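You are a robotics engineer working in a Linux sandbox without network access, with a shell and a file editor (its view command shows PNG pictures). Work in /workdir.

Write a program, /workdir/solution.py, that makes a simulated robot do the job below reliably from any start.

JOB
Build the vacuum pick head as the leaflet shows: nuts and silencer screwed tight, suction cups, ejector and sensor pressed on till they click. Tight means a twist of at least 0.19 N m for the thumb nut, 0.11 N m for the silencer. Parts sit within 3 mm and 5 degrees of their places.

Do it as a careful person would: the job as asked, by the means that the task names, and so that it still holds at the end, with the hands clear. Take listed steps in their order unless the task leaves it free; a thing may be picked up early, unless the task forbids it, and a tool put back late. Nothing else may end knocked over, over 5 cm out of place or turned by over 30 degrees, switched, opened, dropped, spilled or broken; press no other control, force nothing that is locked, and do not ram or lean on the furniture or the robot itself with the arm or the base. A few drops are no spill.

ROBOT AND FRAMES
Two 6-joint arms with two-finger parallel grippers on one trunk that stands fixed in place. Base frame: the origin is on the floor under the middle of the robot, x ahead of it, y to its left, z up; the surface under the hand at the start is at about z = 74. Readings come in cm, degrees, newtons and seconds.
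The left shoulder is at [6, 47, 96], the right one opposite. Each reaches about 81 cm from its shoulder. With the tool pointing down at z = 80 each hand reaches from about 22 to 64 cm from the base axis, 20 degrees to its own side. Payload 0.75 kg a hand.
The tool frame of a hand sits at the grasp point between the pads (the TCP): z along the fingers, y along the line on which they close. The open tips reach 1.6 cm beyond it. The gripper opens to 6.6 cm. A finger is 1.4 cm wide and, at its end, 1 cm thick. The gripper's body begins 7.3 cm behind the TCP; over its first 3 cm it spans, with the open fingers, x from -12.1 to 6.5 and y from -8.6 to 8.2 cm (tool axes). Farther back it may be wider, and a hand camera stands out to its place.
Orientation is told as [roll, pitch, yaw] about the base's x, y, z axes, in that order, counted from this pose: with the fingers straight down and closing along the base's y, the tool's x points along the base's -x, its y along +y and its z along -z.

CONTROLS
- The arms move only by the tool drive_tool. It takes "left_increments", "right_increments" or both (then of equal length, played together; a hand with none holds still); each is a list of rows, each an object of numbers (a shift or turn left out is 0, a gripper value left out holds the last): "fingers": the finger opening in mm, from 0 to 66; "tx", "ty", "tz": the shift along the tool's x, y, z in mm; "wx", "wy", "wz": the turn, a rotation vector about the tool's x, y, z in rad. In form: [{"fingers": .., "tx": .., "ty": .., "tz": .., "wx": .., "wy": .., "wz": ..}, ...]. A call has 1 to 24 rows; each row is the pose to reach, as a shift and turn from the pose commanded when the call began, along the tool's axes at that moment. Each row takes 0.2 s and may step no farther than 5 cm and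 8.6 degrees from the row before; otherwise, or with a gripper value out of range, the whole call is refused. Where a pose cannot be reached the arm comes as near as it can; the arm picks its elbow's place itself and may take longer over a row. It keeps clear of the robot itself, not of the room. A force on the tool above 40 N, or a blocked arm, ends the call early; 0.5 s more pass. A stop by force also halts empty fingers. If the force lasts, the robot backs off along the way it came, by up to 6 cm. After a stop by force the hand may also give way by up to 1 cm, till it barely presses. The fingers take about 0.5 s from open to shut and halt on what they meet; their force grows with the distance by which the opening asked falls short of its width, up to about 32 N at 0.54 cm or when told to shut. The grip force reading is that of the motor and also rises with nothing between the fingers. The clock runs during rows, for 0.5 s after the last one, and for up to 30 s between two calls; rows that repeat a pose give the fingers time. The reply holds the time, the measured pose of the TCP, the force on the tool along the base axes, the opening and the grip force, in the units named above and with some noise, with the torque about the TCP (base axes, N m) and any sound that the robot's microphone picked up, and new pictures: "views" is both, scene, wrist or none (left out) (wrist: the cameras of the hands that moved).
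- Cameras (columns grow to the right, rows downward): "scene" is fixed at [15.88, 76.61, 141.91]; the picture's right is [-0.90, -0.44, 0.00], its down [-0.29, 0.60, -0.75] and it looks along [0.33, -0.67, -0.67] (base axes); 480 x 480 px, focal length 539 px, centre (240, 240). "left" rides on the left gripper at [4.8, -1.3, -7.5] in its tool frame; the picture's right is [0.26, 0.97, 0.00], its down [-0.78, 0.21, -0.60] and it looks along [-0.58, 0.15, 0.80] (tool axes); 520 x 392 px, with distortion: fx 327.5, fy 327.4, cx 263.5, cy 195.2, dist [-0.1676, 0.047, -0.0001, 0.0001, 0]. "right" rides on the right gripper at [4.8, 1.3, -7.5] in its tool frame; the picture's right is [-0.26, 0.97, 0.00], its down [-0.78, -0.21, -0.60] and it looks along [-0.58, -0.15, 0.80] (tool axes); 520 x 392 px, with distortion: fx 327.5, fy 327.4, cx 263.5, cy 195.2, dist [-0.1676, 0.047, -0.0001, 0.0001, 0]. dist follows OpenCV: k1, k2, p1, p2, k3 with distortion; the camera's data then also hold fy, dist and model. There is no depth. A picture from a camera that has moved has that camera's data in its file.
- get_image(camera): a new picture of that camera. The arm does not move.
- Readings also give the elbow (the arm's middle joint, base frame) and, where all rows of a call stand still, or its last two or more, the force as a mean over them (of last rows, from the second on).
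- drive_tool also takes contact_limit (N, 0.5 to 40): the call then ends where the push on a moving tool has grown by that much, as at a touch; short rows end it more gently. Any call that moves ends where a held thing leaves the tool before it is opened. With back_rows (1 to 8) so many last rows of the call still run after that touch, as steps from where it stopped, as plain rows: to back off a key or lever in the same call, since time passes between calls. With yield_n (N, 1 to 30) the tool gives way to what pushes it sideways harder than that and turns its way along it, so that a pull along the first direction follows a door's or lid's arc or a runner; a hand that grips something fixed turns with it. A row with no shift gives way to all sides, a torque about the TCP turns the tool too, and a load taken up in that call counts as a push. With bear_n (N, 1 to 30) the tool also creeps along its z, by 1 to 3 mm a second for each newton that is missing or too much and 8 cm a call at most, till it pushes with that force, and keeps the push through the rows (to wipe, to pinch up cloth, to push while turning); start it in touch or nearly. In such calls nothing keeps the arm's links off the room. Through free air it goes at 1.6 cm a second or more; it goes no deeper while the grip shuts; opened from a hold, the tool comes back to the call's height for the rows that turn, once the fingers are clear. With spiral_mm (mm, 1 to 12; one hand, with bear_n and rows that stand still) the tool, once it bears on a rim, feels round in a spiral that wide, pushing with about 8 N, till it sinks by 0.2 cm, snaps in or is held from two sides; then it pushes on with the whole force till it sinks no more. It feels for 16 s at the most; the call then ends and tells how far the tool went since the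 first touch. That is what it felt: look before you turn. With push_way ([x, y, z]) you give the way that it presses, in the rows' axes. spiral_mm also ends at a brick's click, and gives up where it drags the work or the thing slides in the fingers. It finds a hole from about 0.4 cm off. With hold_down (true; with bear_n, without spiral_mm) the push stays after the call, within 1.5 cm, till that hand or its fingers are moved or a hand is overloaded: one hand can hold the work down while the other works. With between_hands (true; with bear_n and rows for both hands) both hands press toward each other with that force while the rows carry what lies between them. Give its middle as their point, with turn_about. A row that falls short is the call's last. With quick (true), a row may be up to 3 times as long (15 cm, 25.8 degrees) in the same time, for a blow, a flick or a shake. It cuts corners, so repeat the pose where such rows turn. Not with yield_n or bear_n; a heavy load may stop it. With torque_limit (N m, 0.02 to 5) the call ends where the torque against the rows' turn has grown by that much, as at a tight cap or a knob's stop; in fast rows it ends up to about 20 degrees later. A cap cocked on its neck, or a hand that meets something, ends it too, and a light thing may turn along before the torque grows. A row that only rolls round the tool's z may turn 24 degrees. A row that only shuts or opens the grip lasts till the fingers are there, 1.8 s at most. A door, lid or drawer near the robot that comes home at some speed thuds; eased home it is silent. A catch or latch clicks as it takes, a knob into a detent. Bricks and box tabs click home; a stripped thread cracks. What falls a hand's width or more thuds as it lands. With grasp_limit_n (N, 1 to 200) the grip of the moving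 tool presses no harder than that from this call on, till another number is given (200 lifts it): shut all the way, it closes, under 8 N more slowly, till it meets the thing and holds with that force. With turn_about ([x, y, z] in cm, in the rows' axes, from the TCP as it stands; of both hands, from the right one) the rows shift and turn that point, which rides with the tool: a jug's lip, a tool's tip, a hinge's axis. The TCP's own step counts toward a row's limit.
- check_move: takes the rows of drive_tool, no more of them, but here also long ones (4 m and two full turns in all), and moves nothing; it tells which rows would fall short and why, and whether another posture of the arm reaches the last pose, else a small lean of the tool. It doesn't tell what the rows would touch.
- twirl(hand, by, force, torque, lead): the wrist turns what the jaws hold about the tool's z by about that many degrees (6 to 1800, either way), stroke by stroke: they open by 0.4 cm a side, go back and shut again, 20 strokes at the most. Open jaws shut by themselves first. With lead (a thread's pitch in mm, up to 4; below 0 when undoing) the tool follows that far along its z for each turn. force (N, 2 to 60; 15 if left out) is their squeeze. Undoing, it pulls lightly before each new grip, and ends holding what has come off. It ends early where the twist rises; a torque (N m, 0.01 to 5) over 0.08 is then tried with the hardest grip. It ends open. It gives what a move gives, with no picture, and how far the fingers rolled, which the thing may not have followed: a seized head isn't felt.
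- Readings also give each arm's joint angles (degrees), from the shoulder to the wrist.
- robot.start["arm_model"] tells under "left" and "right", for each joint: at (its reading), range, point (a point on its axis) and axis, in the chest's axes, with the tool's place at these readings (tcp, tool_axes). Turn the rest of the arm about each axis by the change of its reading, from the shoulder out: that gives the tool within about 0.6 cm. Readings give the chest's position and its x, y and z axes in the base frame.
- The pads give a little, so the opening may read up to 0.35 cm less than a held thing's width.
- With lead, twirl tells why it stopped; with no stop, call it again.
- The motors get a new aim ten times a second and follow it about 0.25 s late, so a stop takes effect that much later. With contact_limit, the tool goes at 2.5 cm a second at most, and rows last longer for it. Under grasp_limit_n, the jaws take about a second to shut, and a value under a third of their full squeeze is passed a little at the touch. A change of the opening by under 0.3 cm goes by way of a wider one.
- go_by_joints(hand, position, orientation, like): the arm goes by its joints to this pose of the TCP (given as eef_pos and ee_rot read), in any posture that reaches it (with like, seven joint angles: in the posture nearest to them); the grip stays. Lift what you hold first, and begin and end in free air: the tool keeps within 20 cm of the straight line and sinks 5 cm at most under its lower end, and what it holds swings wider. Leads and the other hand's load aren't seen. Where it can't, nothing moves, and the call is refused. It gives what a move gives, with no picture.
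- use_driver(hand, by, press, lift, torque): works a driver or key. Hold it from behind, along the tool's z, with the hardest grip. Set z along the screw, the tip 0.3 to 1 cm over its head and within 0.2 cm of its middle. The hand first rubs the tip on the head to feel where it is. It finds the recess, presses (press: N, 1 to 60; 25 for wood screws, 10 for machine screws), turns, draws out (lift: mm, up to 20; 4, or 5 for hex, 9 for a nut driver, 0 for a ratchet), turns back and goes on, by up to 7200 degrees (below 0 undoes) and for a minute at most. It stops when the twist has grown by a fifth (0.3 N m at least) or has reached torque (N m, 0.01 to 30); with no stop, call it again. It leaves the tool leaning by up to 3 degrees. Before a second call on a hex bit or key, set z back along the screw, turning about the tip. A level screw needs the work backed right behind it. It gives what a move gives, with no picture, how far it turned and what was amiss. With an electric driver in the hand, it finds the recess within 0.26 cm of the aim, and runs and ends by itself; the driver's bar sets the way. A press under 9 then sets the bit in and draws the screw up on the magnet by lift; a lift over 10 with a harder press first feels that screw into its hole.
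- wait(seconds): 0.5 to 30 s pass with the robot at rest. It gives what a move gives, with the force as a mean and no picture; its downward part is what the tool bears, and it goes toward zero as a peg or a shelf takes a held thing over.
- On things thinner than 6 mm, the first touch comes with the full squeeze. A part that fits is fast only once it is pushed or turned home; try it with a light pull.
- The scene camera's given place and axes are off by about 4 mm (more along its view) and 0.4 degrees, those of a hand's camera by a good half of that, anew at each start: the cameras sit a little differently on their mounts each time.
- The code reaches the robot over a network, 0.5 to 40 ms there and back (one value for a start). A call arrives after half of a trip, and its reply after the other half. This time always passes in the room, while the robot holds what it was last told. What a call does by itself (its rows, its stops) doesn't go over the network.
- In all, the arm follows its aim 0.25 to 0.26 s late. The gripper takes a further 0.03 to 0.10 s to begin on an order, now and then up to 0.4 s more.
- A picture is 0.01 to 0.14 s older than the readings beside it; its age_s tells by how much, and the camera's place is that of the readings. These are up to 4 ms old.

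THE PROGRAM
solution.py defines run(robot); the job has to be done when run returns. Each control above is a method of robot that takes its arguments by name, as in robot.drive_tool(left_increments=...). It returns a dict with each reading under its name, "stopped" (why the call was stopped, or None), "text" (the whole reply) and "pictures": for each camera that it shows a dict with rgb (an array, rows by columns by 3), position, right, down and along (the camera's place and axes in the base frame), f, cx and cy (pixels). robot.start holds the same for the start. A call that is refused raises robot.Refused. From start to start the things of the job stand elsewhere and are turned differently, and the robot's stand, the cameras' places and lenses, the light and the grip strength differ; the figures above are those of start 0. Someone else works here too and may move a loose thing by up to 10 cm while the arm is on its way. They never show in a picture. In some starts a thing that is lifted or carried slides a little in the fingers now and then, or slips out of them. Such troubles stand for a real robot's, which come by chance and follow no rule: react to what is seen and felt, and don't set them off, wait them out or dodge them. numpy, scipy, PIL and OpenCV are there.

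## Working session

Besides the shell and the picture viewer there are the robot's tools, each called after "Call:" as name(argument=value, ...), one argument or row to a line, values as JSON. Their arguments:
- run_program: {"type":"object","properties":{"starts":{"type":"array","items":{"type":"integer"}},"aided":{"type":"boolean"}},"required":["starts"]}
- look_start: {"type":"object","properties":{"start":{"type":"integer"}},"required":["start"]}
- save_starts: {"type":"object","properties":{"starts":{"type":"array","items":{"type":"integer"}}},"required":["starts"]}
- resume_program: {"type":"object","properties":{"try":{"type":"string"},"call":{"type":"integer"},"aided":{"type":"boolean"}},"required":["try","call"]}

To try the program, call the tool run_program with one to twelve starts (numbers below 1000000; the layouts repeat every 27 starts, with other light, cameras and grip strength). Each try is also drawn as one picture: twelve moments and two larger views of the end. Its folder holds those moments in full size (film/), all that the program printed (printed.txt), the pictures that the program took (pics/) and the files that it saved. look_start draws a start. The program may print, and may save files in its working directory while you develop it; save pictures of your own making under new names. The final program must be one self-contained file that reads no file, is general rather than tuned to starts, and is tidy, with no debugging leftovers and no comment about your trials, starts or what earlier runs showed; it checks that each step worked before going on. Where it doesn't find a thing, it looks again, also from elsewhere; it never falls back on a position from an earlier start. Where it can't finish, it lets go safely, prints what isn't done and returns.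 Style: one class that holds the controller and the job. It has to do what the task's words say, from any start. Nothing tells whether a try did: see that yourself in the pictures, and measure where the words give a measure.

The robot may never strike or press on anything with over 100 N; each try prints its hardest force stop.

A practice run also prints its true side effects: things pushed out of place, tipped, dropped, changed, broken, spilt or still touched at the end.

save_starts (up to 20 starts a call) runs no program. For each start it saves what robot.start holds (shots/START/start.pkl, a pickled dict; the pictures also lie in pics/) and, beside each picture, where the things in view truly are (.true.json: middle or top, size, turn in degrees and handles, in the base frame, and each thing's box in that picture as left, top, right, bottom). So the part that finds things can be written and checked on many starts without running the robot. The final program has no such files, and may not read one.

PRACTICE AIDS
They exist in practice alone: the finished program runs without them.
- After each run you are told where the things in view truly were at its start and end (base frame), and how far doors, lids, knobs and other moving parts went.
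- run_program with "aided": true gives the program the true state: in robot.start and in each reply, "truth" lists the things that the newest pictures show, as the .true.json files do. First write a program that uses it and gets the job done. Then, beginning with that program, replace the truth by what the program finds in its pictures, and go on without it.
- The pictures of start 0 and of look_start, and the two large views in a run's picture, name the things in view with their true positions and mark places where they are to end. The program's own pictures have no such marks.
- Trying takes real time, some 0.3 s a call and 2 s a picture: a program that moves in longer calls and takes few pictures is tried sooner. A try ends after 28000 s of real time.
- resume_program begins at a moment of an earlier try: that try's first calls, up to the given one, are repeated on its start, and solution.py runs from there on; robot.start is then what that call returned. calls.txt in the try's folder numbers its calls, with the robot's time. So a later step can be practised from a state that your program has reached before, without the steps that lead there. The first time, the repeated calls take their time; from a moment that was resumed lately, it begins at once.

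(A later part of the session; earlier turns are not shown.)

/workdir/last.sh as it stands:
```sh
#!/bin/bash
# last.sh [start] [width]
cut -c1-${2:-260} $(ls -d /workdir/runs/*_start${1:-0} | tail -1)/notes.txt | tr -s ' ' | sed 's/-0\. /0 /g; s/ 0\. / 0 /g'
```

Call:
run_program(
  starts=[154,156,157,159,161,176,177,160,136,170,178,155],
  aided=true,
)

```text
start 154: the program ran to its end; ended at 1379 s after 865 calls; force stops 0; side effects: none; picture: runs/030_start154/film.png
truly, at the start (base frame, cm): pick head body middle [44.7, -13.9, 76.4], turned -87.0 degrees; brass stem middle [59.8, 28.9, 76.6], turned -17.0 degrees; brass stem middle [38.3, 11.0, 76.6], turned 87.0 degrees; brass stem middle [41.7, 25.0, 76.6], turned 113.0 degrees; brass stem middle [35.3, 16.4, 76.6], turned -5.0 degrees; retaining strip middle [61.1, -27.9, 75.0], turned -117.0 degrees; thumb nut middle [52.0, -50.1, 74.8], turned 178.0 degrees; thumb nut middle [34.6, -50.6, 74.7], turned -134.0 degrees; silencer middle [54.3, -3.8, 76.2], turned -110.0 degrees; ejector cartridge middle [33.4, -23.5, 75.6], turned 7.0 degrees; vacuum sensor middle [51.2, -57.0, 75.6], turned -13.0 degrees; suction cup middle [66.0, 7.1, 74.9], turned -27.0 degrees; suction cup middle [32.9, 0.0, 74.9], turned 40.0 degrees; suction cup middle [32.9, 23.8, 74.9], turned -163.0 degrees; suction cup middle [57.2, 8.0, 74.9], turned 74.0 degrees; fitting stand middle [45.5, -42.0, 75.0], turned -90.0 degrees
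truly, at the end (base frame, cm): pick head body middle [44.1, -15.5, 76.4], turned -91.0 degrees; brass stem middle [41.3, -8.0, 78.0], turned -46.0 degrees; brass stem middle [41.3, -13.0, 78.0], turned 44.0 degrees; brass stem middle [41.3, -23.0, 78.0], turned 56.0 degrees; brass stem middle [41.3, -18.0, 78.0], turned 73.0 degrees; retaining strip middle [41.4, -15.5, 77.3], turned -91.0 degrees; thumb nut middle [41.2, -27.9, 78.4], turned 41.0 degrees; thumb nut middle [41.4, -3.1, 78.4], turned -108.0 degrees; silencer middle [47.4, -15.5, 78.0], turned -118.0 degrees; ejector cartridge middle [47.5, -10.0, 76.6], turned 8.0 degrees; vacuum sensor middle [47.3, -21.0, 77.2], turned 90.0 degrees; suction cup middle [41.3, -23.0, 81.0], turned -147.0 degrees; suction cup middle [41.4, -8.0, 81.0], turned 26.0 degrees; suction cup middle [41.3, -13.0, 81.0], turned -13.0 degrees; suction cup middle [41.3, -18.0, 81.0], turned -91.0 degrees; stem stand middle [50.5, 17.0, 74.9], turned -90.0 degrees
The pick head is built.

start 156: the program ran to its end; ended at 1044 s after 644 calls; force stops 0; side effects: none; picture: runs/030_start156/film.png
truly, at the start (base frame, cm): pick head body middle [36.8, -11.3, 76.4], turned -97.0 degrees; brass stem middle [37.7, 22.2, 76.6], turned 21.0 degrees; brass stem middle [47.8, -3.5, 76.6], turned 81.0 degrees; brass stem middle [56.3, -5.1, 76.6], turned -160.0 degrees; brass stem middle [45.0, 6.6, 76.6], turned -58.0 degrees; retaining strip middle [62.0, -46.6, 75.0], turned -119.0 degrees; thumb nut middle [44.3, -29.9, 75.3], turned 26.0 degrees; thumb nut middle [52.4, -16.8, 74.7], turned -9.0 degrees; silencer middle [53.7, -23.4, 76.2], turned 172.0 degrees; ejector cartridge middle [29.9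, -42.2, 75.6], turned -95.0 degrees; vacuum sensor middle [43.7, -51.2, 75.6], turned -6.0 degrees; suction cup middle [61.6, 24.4, 74.9], turned -180.0 degrees; suction cup middle [61.5, 15.9, 74.9], turned 90.0 degrees; suction cup middle [54.7, 2.9, 74.9], turned 11.0 degrees; suction cup middle [46.6, 35.0, 75.1], turned 173.0 degrees; fitting stand middle [45.5, -37.0, 75.0], turned -90.0 degrees
truly, at the end (base frame, cm): pick head body middle [36.2, -11.6, 76.4], turned -98.0 degrees; brass stem middle [32.4, -18.6, 78.0], turned 89.0 degrees; brass stem middle [33.8, -8.7, 78.0], turned 92.0 degrees; brass stem middle [33.1, -13.6, 78.0], turned 161.0 degrees; brass stem middle [34.5, -3.7, 78.0], turned -81.0 degrees; retaining strip middle [33.5, -11.1, 77.3], turned -98.0 degrees; thumb nut middle [35.2, 1.1, 78.4], turned 36.0 degrees; thumb nut middle [31.6, -23.5, 78.4], turned -50.0 degrees; silencer middle [39.4, -12.1, 78.0], turned -158.0 degrees; ejector cartridge middle [40.2, -6.7, 76.6], turned -45.0 degrees; vacuum sensor middle [38.7, -17.5, 77.2], turned 82.0 degrees; suction cup middle [34.5, -3.7, 81.0], turned 142.0 degrees; suction cup middle [33.8, -8.7, 81.0], turned 51.0 degrees; suction cup middle [33.1, -13.6, 81.0], turned -27.0 degrees; suction cup middle [32.4, -18.6, 81.0], turned 3.0 degrees; fitting stand middle [45.5, -37.0, 75.0], turned -90.0 degrees
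The pick head is built.

start 157: the program ran to its end; ended at 1232 s after 796 calls; force stops 0; side effects: none; picture: runs/030_start157/film.png
truly, at the start (base frame, cm): pick head body middle [39.3, 5.5, 76.4], turned 9.0 degrees; brass stem middle [56.0, 16.7, 76.6], turned 108.0 degrees; brass stem middle [57.7, 7.3, 76.6], turned -5.0 degrees; brass stem middle [34.6, 27.7, 76.6], turned 134.0 degrees; brass stem middle [46.1, -7.9, 76.6], turned 106.0 degrees; retaining strip middle [55.2, -45.3, 75.5], turned 75.0 degrees; thumb nut middle [27.2, -19.4, 74.7], turned -88.0 degrees; thumb nut middle [33.6, -13.8, 74.7], turned -171.0 degrees; silencer middle [29.8, -36.3, 76.2], turned -135.0 degrees; ejector cartridge middle [48.2, -12.9, 75.6], turned -164.0 degrees; vacuum sensor middle [58.1, -18.3, 75.6], turned 35.0 degrees; suction cup middle [26.6, 28.3, 74.9], turned 30.0 degrees; suction cup middle [35.1, 18.2, 74.9], turned -87.0 degrees; suction cup middle [38.5, -10.3, 74.9], turned -149.0 degrees; suction cup middle [30.8, 45.3, 74.9], turned -50.0 degrees; stem stand middle [45.5, 27.0, 74.9], turned -90.0 degrees
truly, at the end (base frame, cm): pick head body middle [36.7, 3.4, 76.4], turned -32.0 degrees; brass stem middle [41.7, -2.9, 78.0], turned 92.0 degrees; brass stem middle [37.4, -0.3, 78.0], turned -32.0 degrees; brass stem middle [33.2, 2.4, 78.0], turned 105.0 degrees; brass stem middle [28.9, 5.0, 78.0], turned 116.0 degrees; retaining strip middle [35.4, 1.1, 77.3], turned -32.0 degrees; thumb nut middle [24.7, 7.6, 78.4], turned -80.0 degrees; thumb nut middle [45.8, -5.5, 78.4], turned 162.0 degrees; silencer middle [38.5, 6.2, 78.0], turned -101.0 degrees; ejector cartridge middle [33.8, 9.1, 76.6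], turned -59.0 degrees; vacuum sensor middle [43.1, 3.3, 77.2], turned 148.0 degrees; suction cup middle [33.2, 2.4, 81.0], turned -2.0 degrees; suction cup middle [37.4, -0.3, 81.0], turned -119.0 degrees; suction cup middle [28.9, 5.0, 81.0], turned -135.0 degrees; suction cup middle [41.7, -2.9, 81.0], turned 173.0 degrees; stem stand middle [45.5, 27.0, 74.9], turned -90.0 degrees
The pick head is built.

start 159: the program ran to its end; ended at 1164 s after 722 calls; force stops 0; side effects: none; picture: runs/030_start159/film.png
truly, at the start (base frame, cm): pick head body middle [36.4, 7.7, 76.4], turned -87.0 degrees; brass stem middle [27.0, 41.1, 76.6], turned -155.0 degrees; brass stem middle [58.8, 16.1, 76.6], turned 92.0 degrees; brass stem middle [58.6, 20.1, 76.6], turned -111.0 degrees; brass stem middle [30.4, 52.7, 76.6], turned -36.0 degrees; retaining strip middle [55.5, -25.1, 75.6], turned -92.0 degrees; thumb nut middle [32.1, -11.0, 74.7], turned -100.0 degrees; thumb nut middle [54.7, 10.3, 74.7], turned -176.0 degrees; silencer middle [52.2, 2.9, 76.2], turned 135.0 degrees; ejector cartridge middle [71.2, -20.2, 75.6], turned 137.0 degrees; vacuum sensor middle [45.0, -34.3, 75.6], turned -38.0 degrees; suction cup middle [30.3, 34.1, 74.9], turned -14.0 degrees; suction cup middle [59.3, 25.1, 74.9], turned -2.0 degrees; suction cup middle [48.2, 27.3, 75.5], turned -100.0 degrees; suction cup middle [50.6, 16.5, 74.9], turned -119.0 degrees; fitting stand middle [40.5, -22.0, 75.0], turned -90.0 degrees
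truly, at the end (base frame, cm): pick head body middle [35.9, 7.3, 76.4], turned -88.0 degrees; brass stem middle [33.3, -0.3, 78.0], turned 103.0 degrees; brass stem middle [33.1, 4.7, 78.0], turned 63.0 degrees; brass stem middle [32.9, 9.7, 78.0], turned -122.0 degrees; brass stem middle [32.7, 14.7, 78.0], turned -109.0 degrees; retaining strip middle [33.0, 7.2, 77.3], turned -88.0 degrees; thumb nut middle [33.5, -5.2, 78.4], turned -123.0 degrees; thumb nut middle [32.5, 19.6, 78.4], turned 114.0 degrees; silencer middle [39.1, 7.5, 78.0], turned 122.0 degrees; ejector cartridge middle [38.9, 13.0, 76.6], turned 169.0 degrees; vacuum sensor middle [39.3, 2.0, 77.2], turned 92.0 degrees; suction cup middle [33.3, -0.3, 81.0], turned -44.0 degrees; suction cup middle [32.7, 14.7, 81.0], turned -29.0 degrees; suction cup middle [33.1, 4.7, 81.0], turned 143.0 degrees; suction cup middle [32.9, 9.7, 81.0], turned -146.0 degrees; stem stand middle [45.5, 37.0, 74.9], turned -90.0 degrees
The pick head is built.

start 161: the program ran to its end; ended at 1389 s after 879 calls; force stops 0; side effects: none; picture: runs/030_start161/film.png
truly, at the start (base frame, cm): pick head body middle [57.7, 8.6, 76.4], turned -92.0 degrees; brass stem middle [37.1, 30.5, 76.6], turned -133.0 degrees; brass stem middle [48.5, 14.7, 76.6], turned -136.0 degrees; brass stem middle [71.6, 29.2, 76.6], turned 94.0 degrees; brass stem middle [69.3, 19.6, 76.6], turned -1.0 degrees; retaining strip middle [61.2, -28.9, 75.6], turned 65.0 degrees; thumb nut middle [47.5, 4.2, 74.7], turned 141.0 degrees; thumb nut middle [32.0, -15.3, 74.7], turned -101.0 degrees; silencer middle [61.1, -10.1, 76.2], turned -41.0 degrees; ejector cartridge middle [43.1, -42.1, 75.6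], turned -29.0 degrees; vacuum sensor middle [39.0, -35.6, 75.6], turned 13.0 degrees; suction cup middle [39.8, 41.0, 74.9], turned 117.0 degrees; suction cup middle [33.1, 19.7, 74.9], turned -164.0 degrees; suction cup middle [39.5, 21.5, 74.9], turned 92.0 degrees; suction cup middle [39.2, 8.6, 74.9], turned -24.0 degrees; fitting stand middle [45.5, -22.0, 75.0], turned -90.0 degrees
truly, at the end (base frame, cm): pick head body middle [43.5, 9.8, 76.4], turned -89.0 degrees; brass stem middle [40.6, 12.2, 78.0], turned -148.0 degrees; brass stem middle [40.5, 17.2, 78.0], turned -137.0 degrees; brass stem middle [40.7, 7.2, 78.0], turned 169.0 degrees; brass stem middle [40.8, 2.2, 78.0], turned 45.0 degrees; retaining strip middle [40.6, 9.7, 77.3], turned 91.0 degrees; thumb nut middle [40.4, 22.1, 78.4], turned 128.0 degrees; thumb nut middle [41.0, -2.7, 78.4], turned -123.0 degrees; silencer middle [46.8, 9.8, 78.0], turned 36.0 degrees; ejector cartridge middle [46.7, 15.4, 76.6], turned 32.0 degrees; vacuum sensor middle [46.9, 4.3, 77.2], turned -89.0 degrees; suction cup middle [40.5, 17.2, 81.0], turned 102.0 degrees; suction cup middle [40.8, 2.2, 81.0], turned 96.0 degrees; suction cup middle [40.7, 7.2, 81.0], turned 78.0 degrees; suction cup middle [40.6, 12.2, 81.0], turned -25.0 degrees; fitting stand middle [45.5, -22.0, 75.0], turned -90.0 degrees
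The pick head is built.

start 176: the program ran to its end; ended at 1182 s after 732 calls; force stops 0; side effects: none; picture: runs/030_start176/film.png
truly, at the start (base frame, cm): pick head body middle [41.4, 8.0, 76.4], turned -90.0 degrees; brass stem middle [49.8, 34.8, 77.3], turned 116.0 degrees; brass stem middle [27.6, 29.3, 76.6], turned -104.0 degrees; brass stem middle [31.3, 22.3, 76.6], turned 107.0 degrees; brass stem middle [44.4, 37.7, 77.2], turned 168.0 degrees; retaining strip middle [73.8, -24.4, 74.4], turned 79.0 degrees; thumb nut middle [51.6, 3.6, 74.7], turned -19.0 degrees; thumb nut middle [34.7, -18.8, 75.3], turned 0.0 degrees; silencer middle [30.7, 13.9, 76.2], turned -33.0 degrees; ejector cartridge middle [34.8, -40.9, 75.6], turned 145.0 degrees; vacuum sensor middle [29.6, -4.3, 75.6], turned 159.0 degrees; suction cup middle [56.5, 17.0, 74.9], turned 50.0 degrees; suction cup middle [56.2, 25.4, 74.9], turned 107.0 degrees; suction cup middle [35.7, 26.3, 74.9], turned -52.0 degrees; suction cup middle [46.5, 48.9, 75.1], turned 178.0 degrees; fitting stand middle [40.4, -23.9, 75.0], turned -73.0 degrees
truly, at the end (base frame, cm): pick head body middle [40.9, 7.7, 76.4], turned -92.0 degrees; brass stem middle [37.8, 0.3, 78.0], turned 60.0 degrees; brass stem middle [38.1, 10.3, 78.0], turned -104.0 degrees; brass stem middle [38.3, 15.3, 78.0], turned 101.0 degrees; brass stem middle [38.0, 5.3, 78.0], turned 122.0 degrees; retaining strip middle [38.0, 7.7, 77.3], turned 88.0 degrees; thumb nut middle [37.6, -4.6, 78.4], turned 62.0 degrees; thumb nut middle [38.5, 20.2, 78.4], turned 6.0 degrees; silencer middle [44.1, 7.6, 78.0], turned -17.0 degrees; ejector cartridge middle [44.3, 13.1, 76.7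], turned -157.0 degrees; vacuum sensor middle [43.9, 2.1, 77.2], turned 88.0 degrees; suction cup middle [38.0, 5.3, 81.0], turned 32.0 degrees; suction cup middle [38.1, 10.3, 81.0], turned 90.0 degrees; suction cup middle [38.3, 15.3, 81.0], turned -70.0 degrees; suction cup middle [37.8, 0.3, 81.0], turned -8.0 degrees; fitting stand middle [40.4, -23.9, 75.0], turned -73.0 degrees
The pick head is built.

start 177: the program ran to its end; ended at 1177 s after 733 calls; force stops 0; side effects: none; picture: runs/030_start177/film.png
truly, at the start (base frame, cm): pick head body middle [46.2, 19.2, 76.4], turned -2.0 degrees; brass stem middle [41.8, 43.7, 77.2], turned 9.0 degrees; brass stem middle [61.4, 7.8, 76.6], turned 95.0 degrees; brass stem middle [35.3, 30.3, 76.6], turned 92.0 degrees; brass stem middle [48.0, 39.4, 77.2], turned 160.0 degrees; retaining strip middle [53.6, -11.3, 75.2], turned -97.0 degrees; thumb nut middle [32.4, -34.7, 74.7], turned -31.0 degrees; thumb nut middle [42.8, -35.5, 74.7], turned -149.0 degrees; silencer middle [27.3, -18.1, 76.2], turned 43.0 degrees; ejector cartridge middle [38.5, -10.6, 75.6], turned 119.0 degrees; vacuum sensor middle [44.9, 7.6, 75.6], turned -107.0 degrees; suction cup middle [27.4, 48.0, 74.9], turned -166.0 degrees; suction cup middle [29.0, 35.1, 74.9], turned 88.0 degrees; suction cup middle [54.3, 44.4, 75.1], turned -69.0 degrees; suction cup middle [31.4, 9.0, 74.9], turned 179.0 degrees; stem stand middle [48.2, 39.5, 74.9], turned -71.0 degrees
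truly, at the end (base frame, cm): pick head body middle [42.0, 22.3, 76.4], turned -3.0 degrees; brass stem middle [39.4, 19.6, 78.0], turned -38.0 degrees; brass stem middle [49.4, 19.1, 78.0], turned 49.0 degrees; brass stem middle [34.4, 19.8, 78.0], turned 76.0 degrees; brass stem middle [44.4, 19.3, 78.0], turned 142.0 degrees; retaining strip middle [41.9, 19.4, 77.3], turned 177.0 degrees; thumb nut middle [29.5, 20.1, 78.4], turned 139.0 degrees; thumb nut middle [54.3, 18.8, 78.4], turned -99.0 degrees; silencer middle [42.2, 25.5, 78.0], turned 13.0 degrees; ejector cartridge middle [36.7, 25.8, 76.6], turned -47.0 degrees; vacuum sensor middle [47.7, 25.3, 77.2], turned -3.0 degrees; suction cup middle [44.4, 19.3, 81.0], turned 161.0 degrees; suction cup middle [39.4, 19.6, 81.0], turned 176.0 degrees; suction cup middle [49.4, 19.1, 81.0], turned 109.0 degrees; suction cup middle [34.4, 19.8, 81.0], turned -169.0 degrees; stem stand middle [48.2, 39.5, 74.9], turned -71.0 degrees
The pick head is built.

start 160: the program ran to its end; ended at 1182 s after 746 calls; force stops 0; side effects: none; picture: runs/030_start160/film.png
truly, at the start (base frame, cm): pick head body middle [40.8, 7.3, 76.4], turned 4.0 degrees; brass stem middle [64.0, 26.7, 76.6], turned 121.0 degrees; brass stem middle [43.0, 36.9, 77.2], turned -35.0 degrees; brass stem middle [38.6, 41.4, 76.6], turned 151.0 degrees; brass stem middle [30.6, 23.8, 76.6], turned -179.0 degrees; retaining strip middle [53.9, -41.6, 75.6], turned 80.0 degrees; thumb nut middle [39.9, -24.4, 75.3], turned -43.0 degrees; thumb nut middle [27.5, -21.5, 74.7], turned 65.0 degrees; silencer middle [62.9, -29.0, 76.2], turned 120.0 degrees; ejector cartridge middle [43.0, -9.1, 75.6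], turned 103.0 degrees; vacuum sensor middle [45.0, -14.4, 75.6], turned -29.0 degrees; suction cup middle [36.7, 21.3, 74.9], turned -120.0 degrees; suction cup middle [48.7, 44.5, 74.9], turned 113.0 degrees; suction cup middle [57.7, 21.5, 74.9], turned -69.0 degrees; suction cup middle [49.1, -4.8, 74.9], turned -17.0 degrees; stem stand middle [46.6, 28.5, 74.9], turned -90.0 degrees
truly, at the end (base frame, cm): pick head body middle [36.4, 2.6, 76.4], turned 39.0 degrees; brass stem middle [40.1, 2.0, 78.0], turned 85.0 degrees; brass stem middle [44.0, 5.1, 78.0], turned -56.0 degrees; brass stem middle [36.3, -1.2, 78.0], turned 95.0 degrees; brass stem middle [32.4, -4.3, 78.0], turned 129.0 degrees; retaining strip middle [38.3, 0.4, 77.3], turned 39.0 degrees; thumb nut middle [47.8, 8.2, 78.4], turned -147.0 degrees; thumb nut middle [28.5, -7.4, 78.4], turned -89.0 degrees; silencer middle [34.4, 5.1, 78.0], turned 145.0 degrees; ejector cartridge middle [30.1, 1.7, 76.6], turned 126.0 degrees; vacuum sensor middle [38.6, 8.6, 77.2], turned 39.0 degrees; suction cup middle [36.3, -1.2, 81.0], turned -142.0 degrees; suction cup middle [32.4, -4.3, 81.0], turned 61.0 degrees; suction cup middle [40.1, 2.0, 81.0], turned -107.0 degrees; suction cup middle [44.0, 5.1, 81.0], turned -8.0 degrees; stem stand middle [46.6, 28.5, 74.9], turned -90.0 degrees
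The pick head is built.

start 136: the program ran to its end; ended at 1047 s after 657 calls; force stops 0; side effects: none; picture: runs/030_start136/film.png
truly, at the start (base frame, cm): pick head body middle [38.5, -9.0, 76.4], turned -176.0 degrees; brass stem middle [57.2, 21.0, 76.6], turned -13.0 degrees; brass stem middle [56.2, 25.5, 76.6], turned 174.0 degrees; brass stem middle [59.9, 31.3, 76.6], turned -89.0 degrees; brass stem middle [46.7, 3.2, 76.6], turned 132.0 degrees; retaining strip middle [58.0, -44.2, 75.4], turned -85.0 degrees; thumb nut middle [59.0, -3.3, 74.7], turned 57.0 degrees; thumb nut middle [31.4, -40.9, 74.7], turned -163.0 degrees; silencer middle [55.8, -18.8, 76.2], turned 67.0 degrees; ejector cartridge middle [29.8, -32.6, 75.6], turned -3.0 degrees; vacuum sensor middle [35.8, -25.1, 76.2], turned -65.0 degrees; suction cup middle [42.2, 11.3, 74.9], turned -167.0 degrees; suction cup middle [34.4, 1.0, 74.9], turned 3.0 degrees; suction cup middle [51.4, 10.9, 74.9], turned 21.0 degrees; suction cup middle [54.8, 5.2, 74.9], turned -134.0 degrees; stem stand middle [45.5, 27.0, 74.9], turned -90.0 degrees
truly, at the end (base frame, cm): pick head body middle [37.0, -14.3, 76.4], turned -177.0 degrees; brass stem middle [39.3, -11.3, 78.0], turned -70.0 degrees; brass stem middle [29.3, -11.9, 78.0], turned 132.0 degrees; brass stem middle [34.3, -11.6, 78.0], turned -152.0 degrees; brass stem middle [44.2, -11.1, 78.0], turned 135.0 degrees; retaining strip middle [36.8, -11.5, 77.3], turned 3.0 degrees; thumb nut middle [24.4, -12.2, 78.4], turned -1.0 degrees; thumb nut middle [49.2, -10.8, 78.4], turned -152.0 degrees; silencer middle [37.1, -17.6, 78.0], turned 85.0 degrees; ejector cartridge middle [42.6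, -17.3, 76.6], turned 15.0 degrees; vacuum sensor middle [31.6, -17.9, 77.2], turned 4.0 degrees; suction cup middle [39.3, -11.3, 81.0], turned 76.0 degrees; suction cup middle [44.2, -11.1, 81.0], turned -8.0 degrees; suction cup middle [34.3, -11.6, 81.0], turned -19.0 degrees; suction cup middle [29.3, -11.9, 81.0], turned -161.0 degrees; fitting stand middle [40.1, -32.4, 75.0], turned -90.0 degrees
The pick head is built.

start 170: the program ran to its end; ended at 1305 s after 845 calls; force stops 0; side effects: none; picture: runs/030_start170/film.png
truly, at the start (base frame, cm): pick head body middle [43.8, -3.4, 76.4], turned -98.0 degrees; brass stem middle [32.3, 37.2, 76.6], turned -83.0 degrees; brass stem middle [57.5, 10.0, 76.6], turned -127.0 degrees; brass stem middle [26.6, 25.8, 76.6], turned -146.0 degrees; brass stem middle [32.2, 6.2, 76.6], turned 103.0 degrees; retaining strip middle [53.3, -35.6, 75.6], turned -85.0 degrees; thumb nut middle [60.2, -40.9, 74.7], turned 72.0 degrees; thumb nut middle [41.2, -47.5, 74.7], turned 18.0 degrees; silencer middle [28.0, -24.3, 76.2], turned -89.0 degrees; ejector cartridge middle [39.3, -26.0, 76.2], turned 61.0 degrees; vacuum sensor middle [42.9, -21.6, 75.1], turned 3.0 degrees; suction cup middle [28.8, 1.1, 74.9], turned 4.0 degrees; suction cup middle [61.8, 17.8, 74.9], turned -173.0 degrees; suction cup middle [53.7, 34.3, 75.0], turned 148.0 degrees; suction cup middle [29.8, -5.9, 74.9], turned 5.0 degrees; fitting stand middle [40.9, -33.0, 75.0], turned -88.0 degrees
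truly, at the end (base frame, cm): pick head body middle [41.2, -5.2, 76.4], turned -98.0 degrees; brass stem middle [37.4, -12.2, 78.0], turned -35.0 degrees; brass stem middle [38.0, -7.2, 78.0], turned -154.0 degrees; brass stem middle [38.7, -2.3, 78.0], turned -84.0 degrees; brass stem middle [39.4, 2.7, 78.0], turned 110.0 degrees; retaining strip middle [38.5, -4.7, 77.3], turned -98.0 degrees; thumb nut middle [36.7, -17.1, 78.4], turned -124.0 degrees; thumb nut middle [40.1, 7.5, 78.4], turned -1.0 degrees; silencer middle [44.5, -5.6, 78.0], turned -72.0 degrees; ejector cartridge middle [45.2, -0.2, 76.6], turned -140.0 degrees; vacuum sensor middle [43.7, -11.1, 77.2], turned 82.0 degrees; suction cup middle [39.4, 2.7, 81.0], turned 10.0 degrees; suction cup middle [38.0, -7.2, 81.0], turned 163.0 degrees; suction cup middle [37.4, -12.2, 81.0], turned 18.0 degrees; suction cup middle [38.7, -2.3, 81.0], turned -4.0 degrees; fitting stand middle [40.9, -33.0, 75.0], turned -88.0 degrees
The pick head is built.

start 178: the program ran to its end; ended at 1150 s after 711 calls; force stops 0; side effects: none; picture: runs/030_start178/film.png
truly, at the start (base frame, cm): pick head body middle [41.6, -3.0, 76.4], turned -90.0 degrees; brass stem middle [25.6, 28.8, 76.6], turned 117.0 degrees; brass stem middle [60.8, 2.9, 76.6], turned -157.0 degrees; brass stem middle [41.6, 31.0, 77.2], turned -57.0 degrees; brass stem middle [62.8, -12.2, 76.6], turned -81.0 degrees; retaining strip middle [55.1, -37.6, 75.6], turned -96.0 degrees; thumb nut middle [35.5, -22.9, 74.7], turned -150.0 degrees; thumb nut middle [38.0, -42.7, 75.3], turned -108.0 degrees; silencer middle [59.9, -1.3, 76.2], turned -3.0 degrees; ejector cartridge middle [58.2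, -11.6, 75.6], turned -32.0 degrees; vacuum sensor middle [60.0, -17.9, 75.6], turned -9.0 degrees; suction cup middle [54.3, 9.2, 74.9], turned 151.0 degrees; suction cup middle [30.8, 5.4, 74.9], turned 14.0 degrees; suction cup middle [41.2, 43.6, 74.9], turned 176.0 degrees; suction cup middle [27.7, 12.3, 74.9], turned -130.0 degrees; stem stand middle [45.3, 27.3, 74.9], turned -89.0 degrees
truly, at the end (base frame, cm): pick head body middle [41.0, -3.5, 76.4], turned -92.0 degrees; brass stem middle [38.2, -0.9, 78.0], turned -171.0 degrees; brass stem middle [37.8, -10.8, 78.0], turned -128.0 degrees; brass stem middle [38.4, 4.2, 78.0], turned -90.0 degrees; brass stem middle [38.0, -5.9, 78.0], turned -37.0 degrees; retaining strip middle [38.1, -3.4, 77.3], turned -93.0 degrees; thumb nut middle [37.6, -15.7, 78.4], turned 125.0 degrees; thumb nut middle [38.6, 9.0, 78.4], turned -42.0 degrees; silencer middle [44.2, -3.6, 78.0], turned -61.0 degrees; ejector cartridge middle [44.4, 1.9, 76.6], turned 41.0 degrees; vacuum sensor middle [44.0, -9.1, 77.2], turned 88.0 degrees; suction cup middle [38.0, -5.9, 81.0], turned 132.0 degrees; suction cup middle [38.4, 4.2, 81.0], turned 11.0 degrees; suction cup middle [38.2, -0.8, 81.0], turned 175.0 degrees; suction cup middle [37.8, -10.8, 81.0], turned 167.0 degrees; stem stand middle [45.3, 27.3, 74.9], turned -89.0 degrees
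The pick head is built.

start 155: the program ran to its end; ended at 1305 s after 813 calls; force stops 0; side effects: none; picture: runs/030_start155/film.png
truly, at the start (base frame, cm): pick head body middle [47.4, -6.3, 76.4], turned 95.0 degrees; brass stem middle [37.3, 24.5, 76.6], turned -70.0 degrees; brass stem middle [58.9, 2.0, 76.6], turned -167.0 degrees; brass stem middle [63.1, 17.3, 76.6], turned 16.0 degrees; brass stem middle [60.4, 31.1, 74.8], turned -117.0 degrees; retaining strip middle [32.9, -19.4, 74.4], turned -84.0 degrees; thumb nut middle [42.7, -40.2, 75.3], turned -69.0 degrees; thumb nut middle [59.9, -22.8, 74.7], turned -161.0 degrees; silencer middle [42.0, -26.5, 76.8], turned -163.0 degrees; ejector cartridge middle [61.7, -5.0, 75.6], turned 81.0 degrees; vacuum sensor middle [49.8, -47.9, 75.6], turned 79.0 degrees; suction cup middle [36.1, 16.7, 74.9], turned 127.0 degrees; suction cup middle [52.8, 13.0, 74.9], turned 51.0 degrees; suction cup middle [39.2, 33.7, 74.9], turned 27.0 degrees; fitting stand middle [45.5, -32.0, 75.0], turned -90.0 degrees; stem stand middle [52.2, 28.2, 74.9], turned -89.0 degrees
truly, at the end (base frame, cm): pick head body middle [44.1, -3.9, 76.4], turned 95.0 degrees; brass stem middle [47.5, -11.2, 78.0], turned 100.0 degrees; brass stem middle [46.7, -1.2, 78.0], turned 152.0 degrees; brass stem middle [47.1, -6.2, 78.0], turned -8.0 degrees; brass stem middle [46.3, 3.8, 78.0], turned -170.0 degrees; retaining strip middle [46.9, -3.7, 77.3], turned -86.0 degrees; thumb nut middle [47.9, -16.0, 78.4], turned -38.0 degrees; thumb nut middle [45.9, 8.7, 78.4], turned -119.0 degrees; silencer middle [40.8, -4.2, 78.0], turned -144.0 degrees; ejector cartridge middle [41.3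, -9.6, 76.6], turned 129.0 degrees; vacuum sensor middle [40.4, 1.3, 77.2], turned 94.0 degrees; suction cup middle [47.5, -11.2, 81.0], turned 178.0 degrees; suction cup middle [46.3, 3.8, 81.0], turned 119.0 degrees; suction cup middle [46.7, -1.2, 81.0], turned 25.0 degrees; suction cup middle [47.1, -6.2, 81.0], turned 165.0 degrees; fitting stand middle [45.5, -32.0, 75.0], turned -90.0 degrees
The pick head is built.
```

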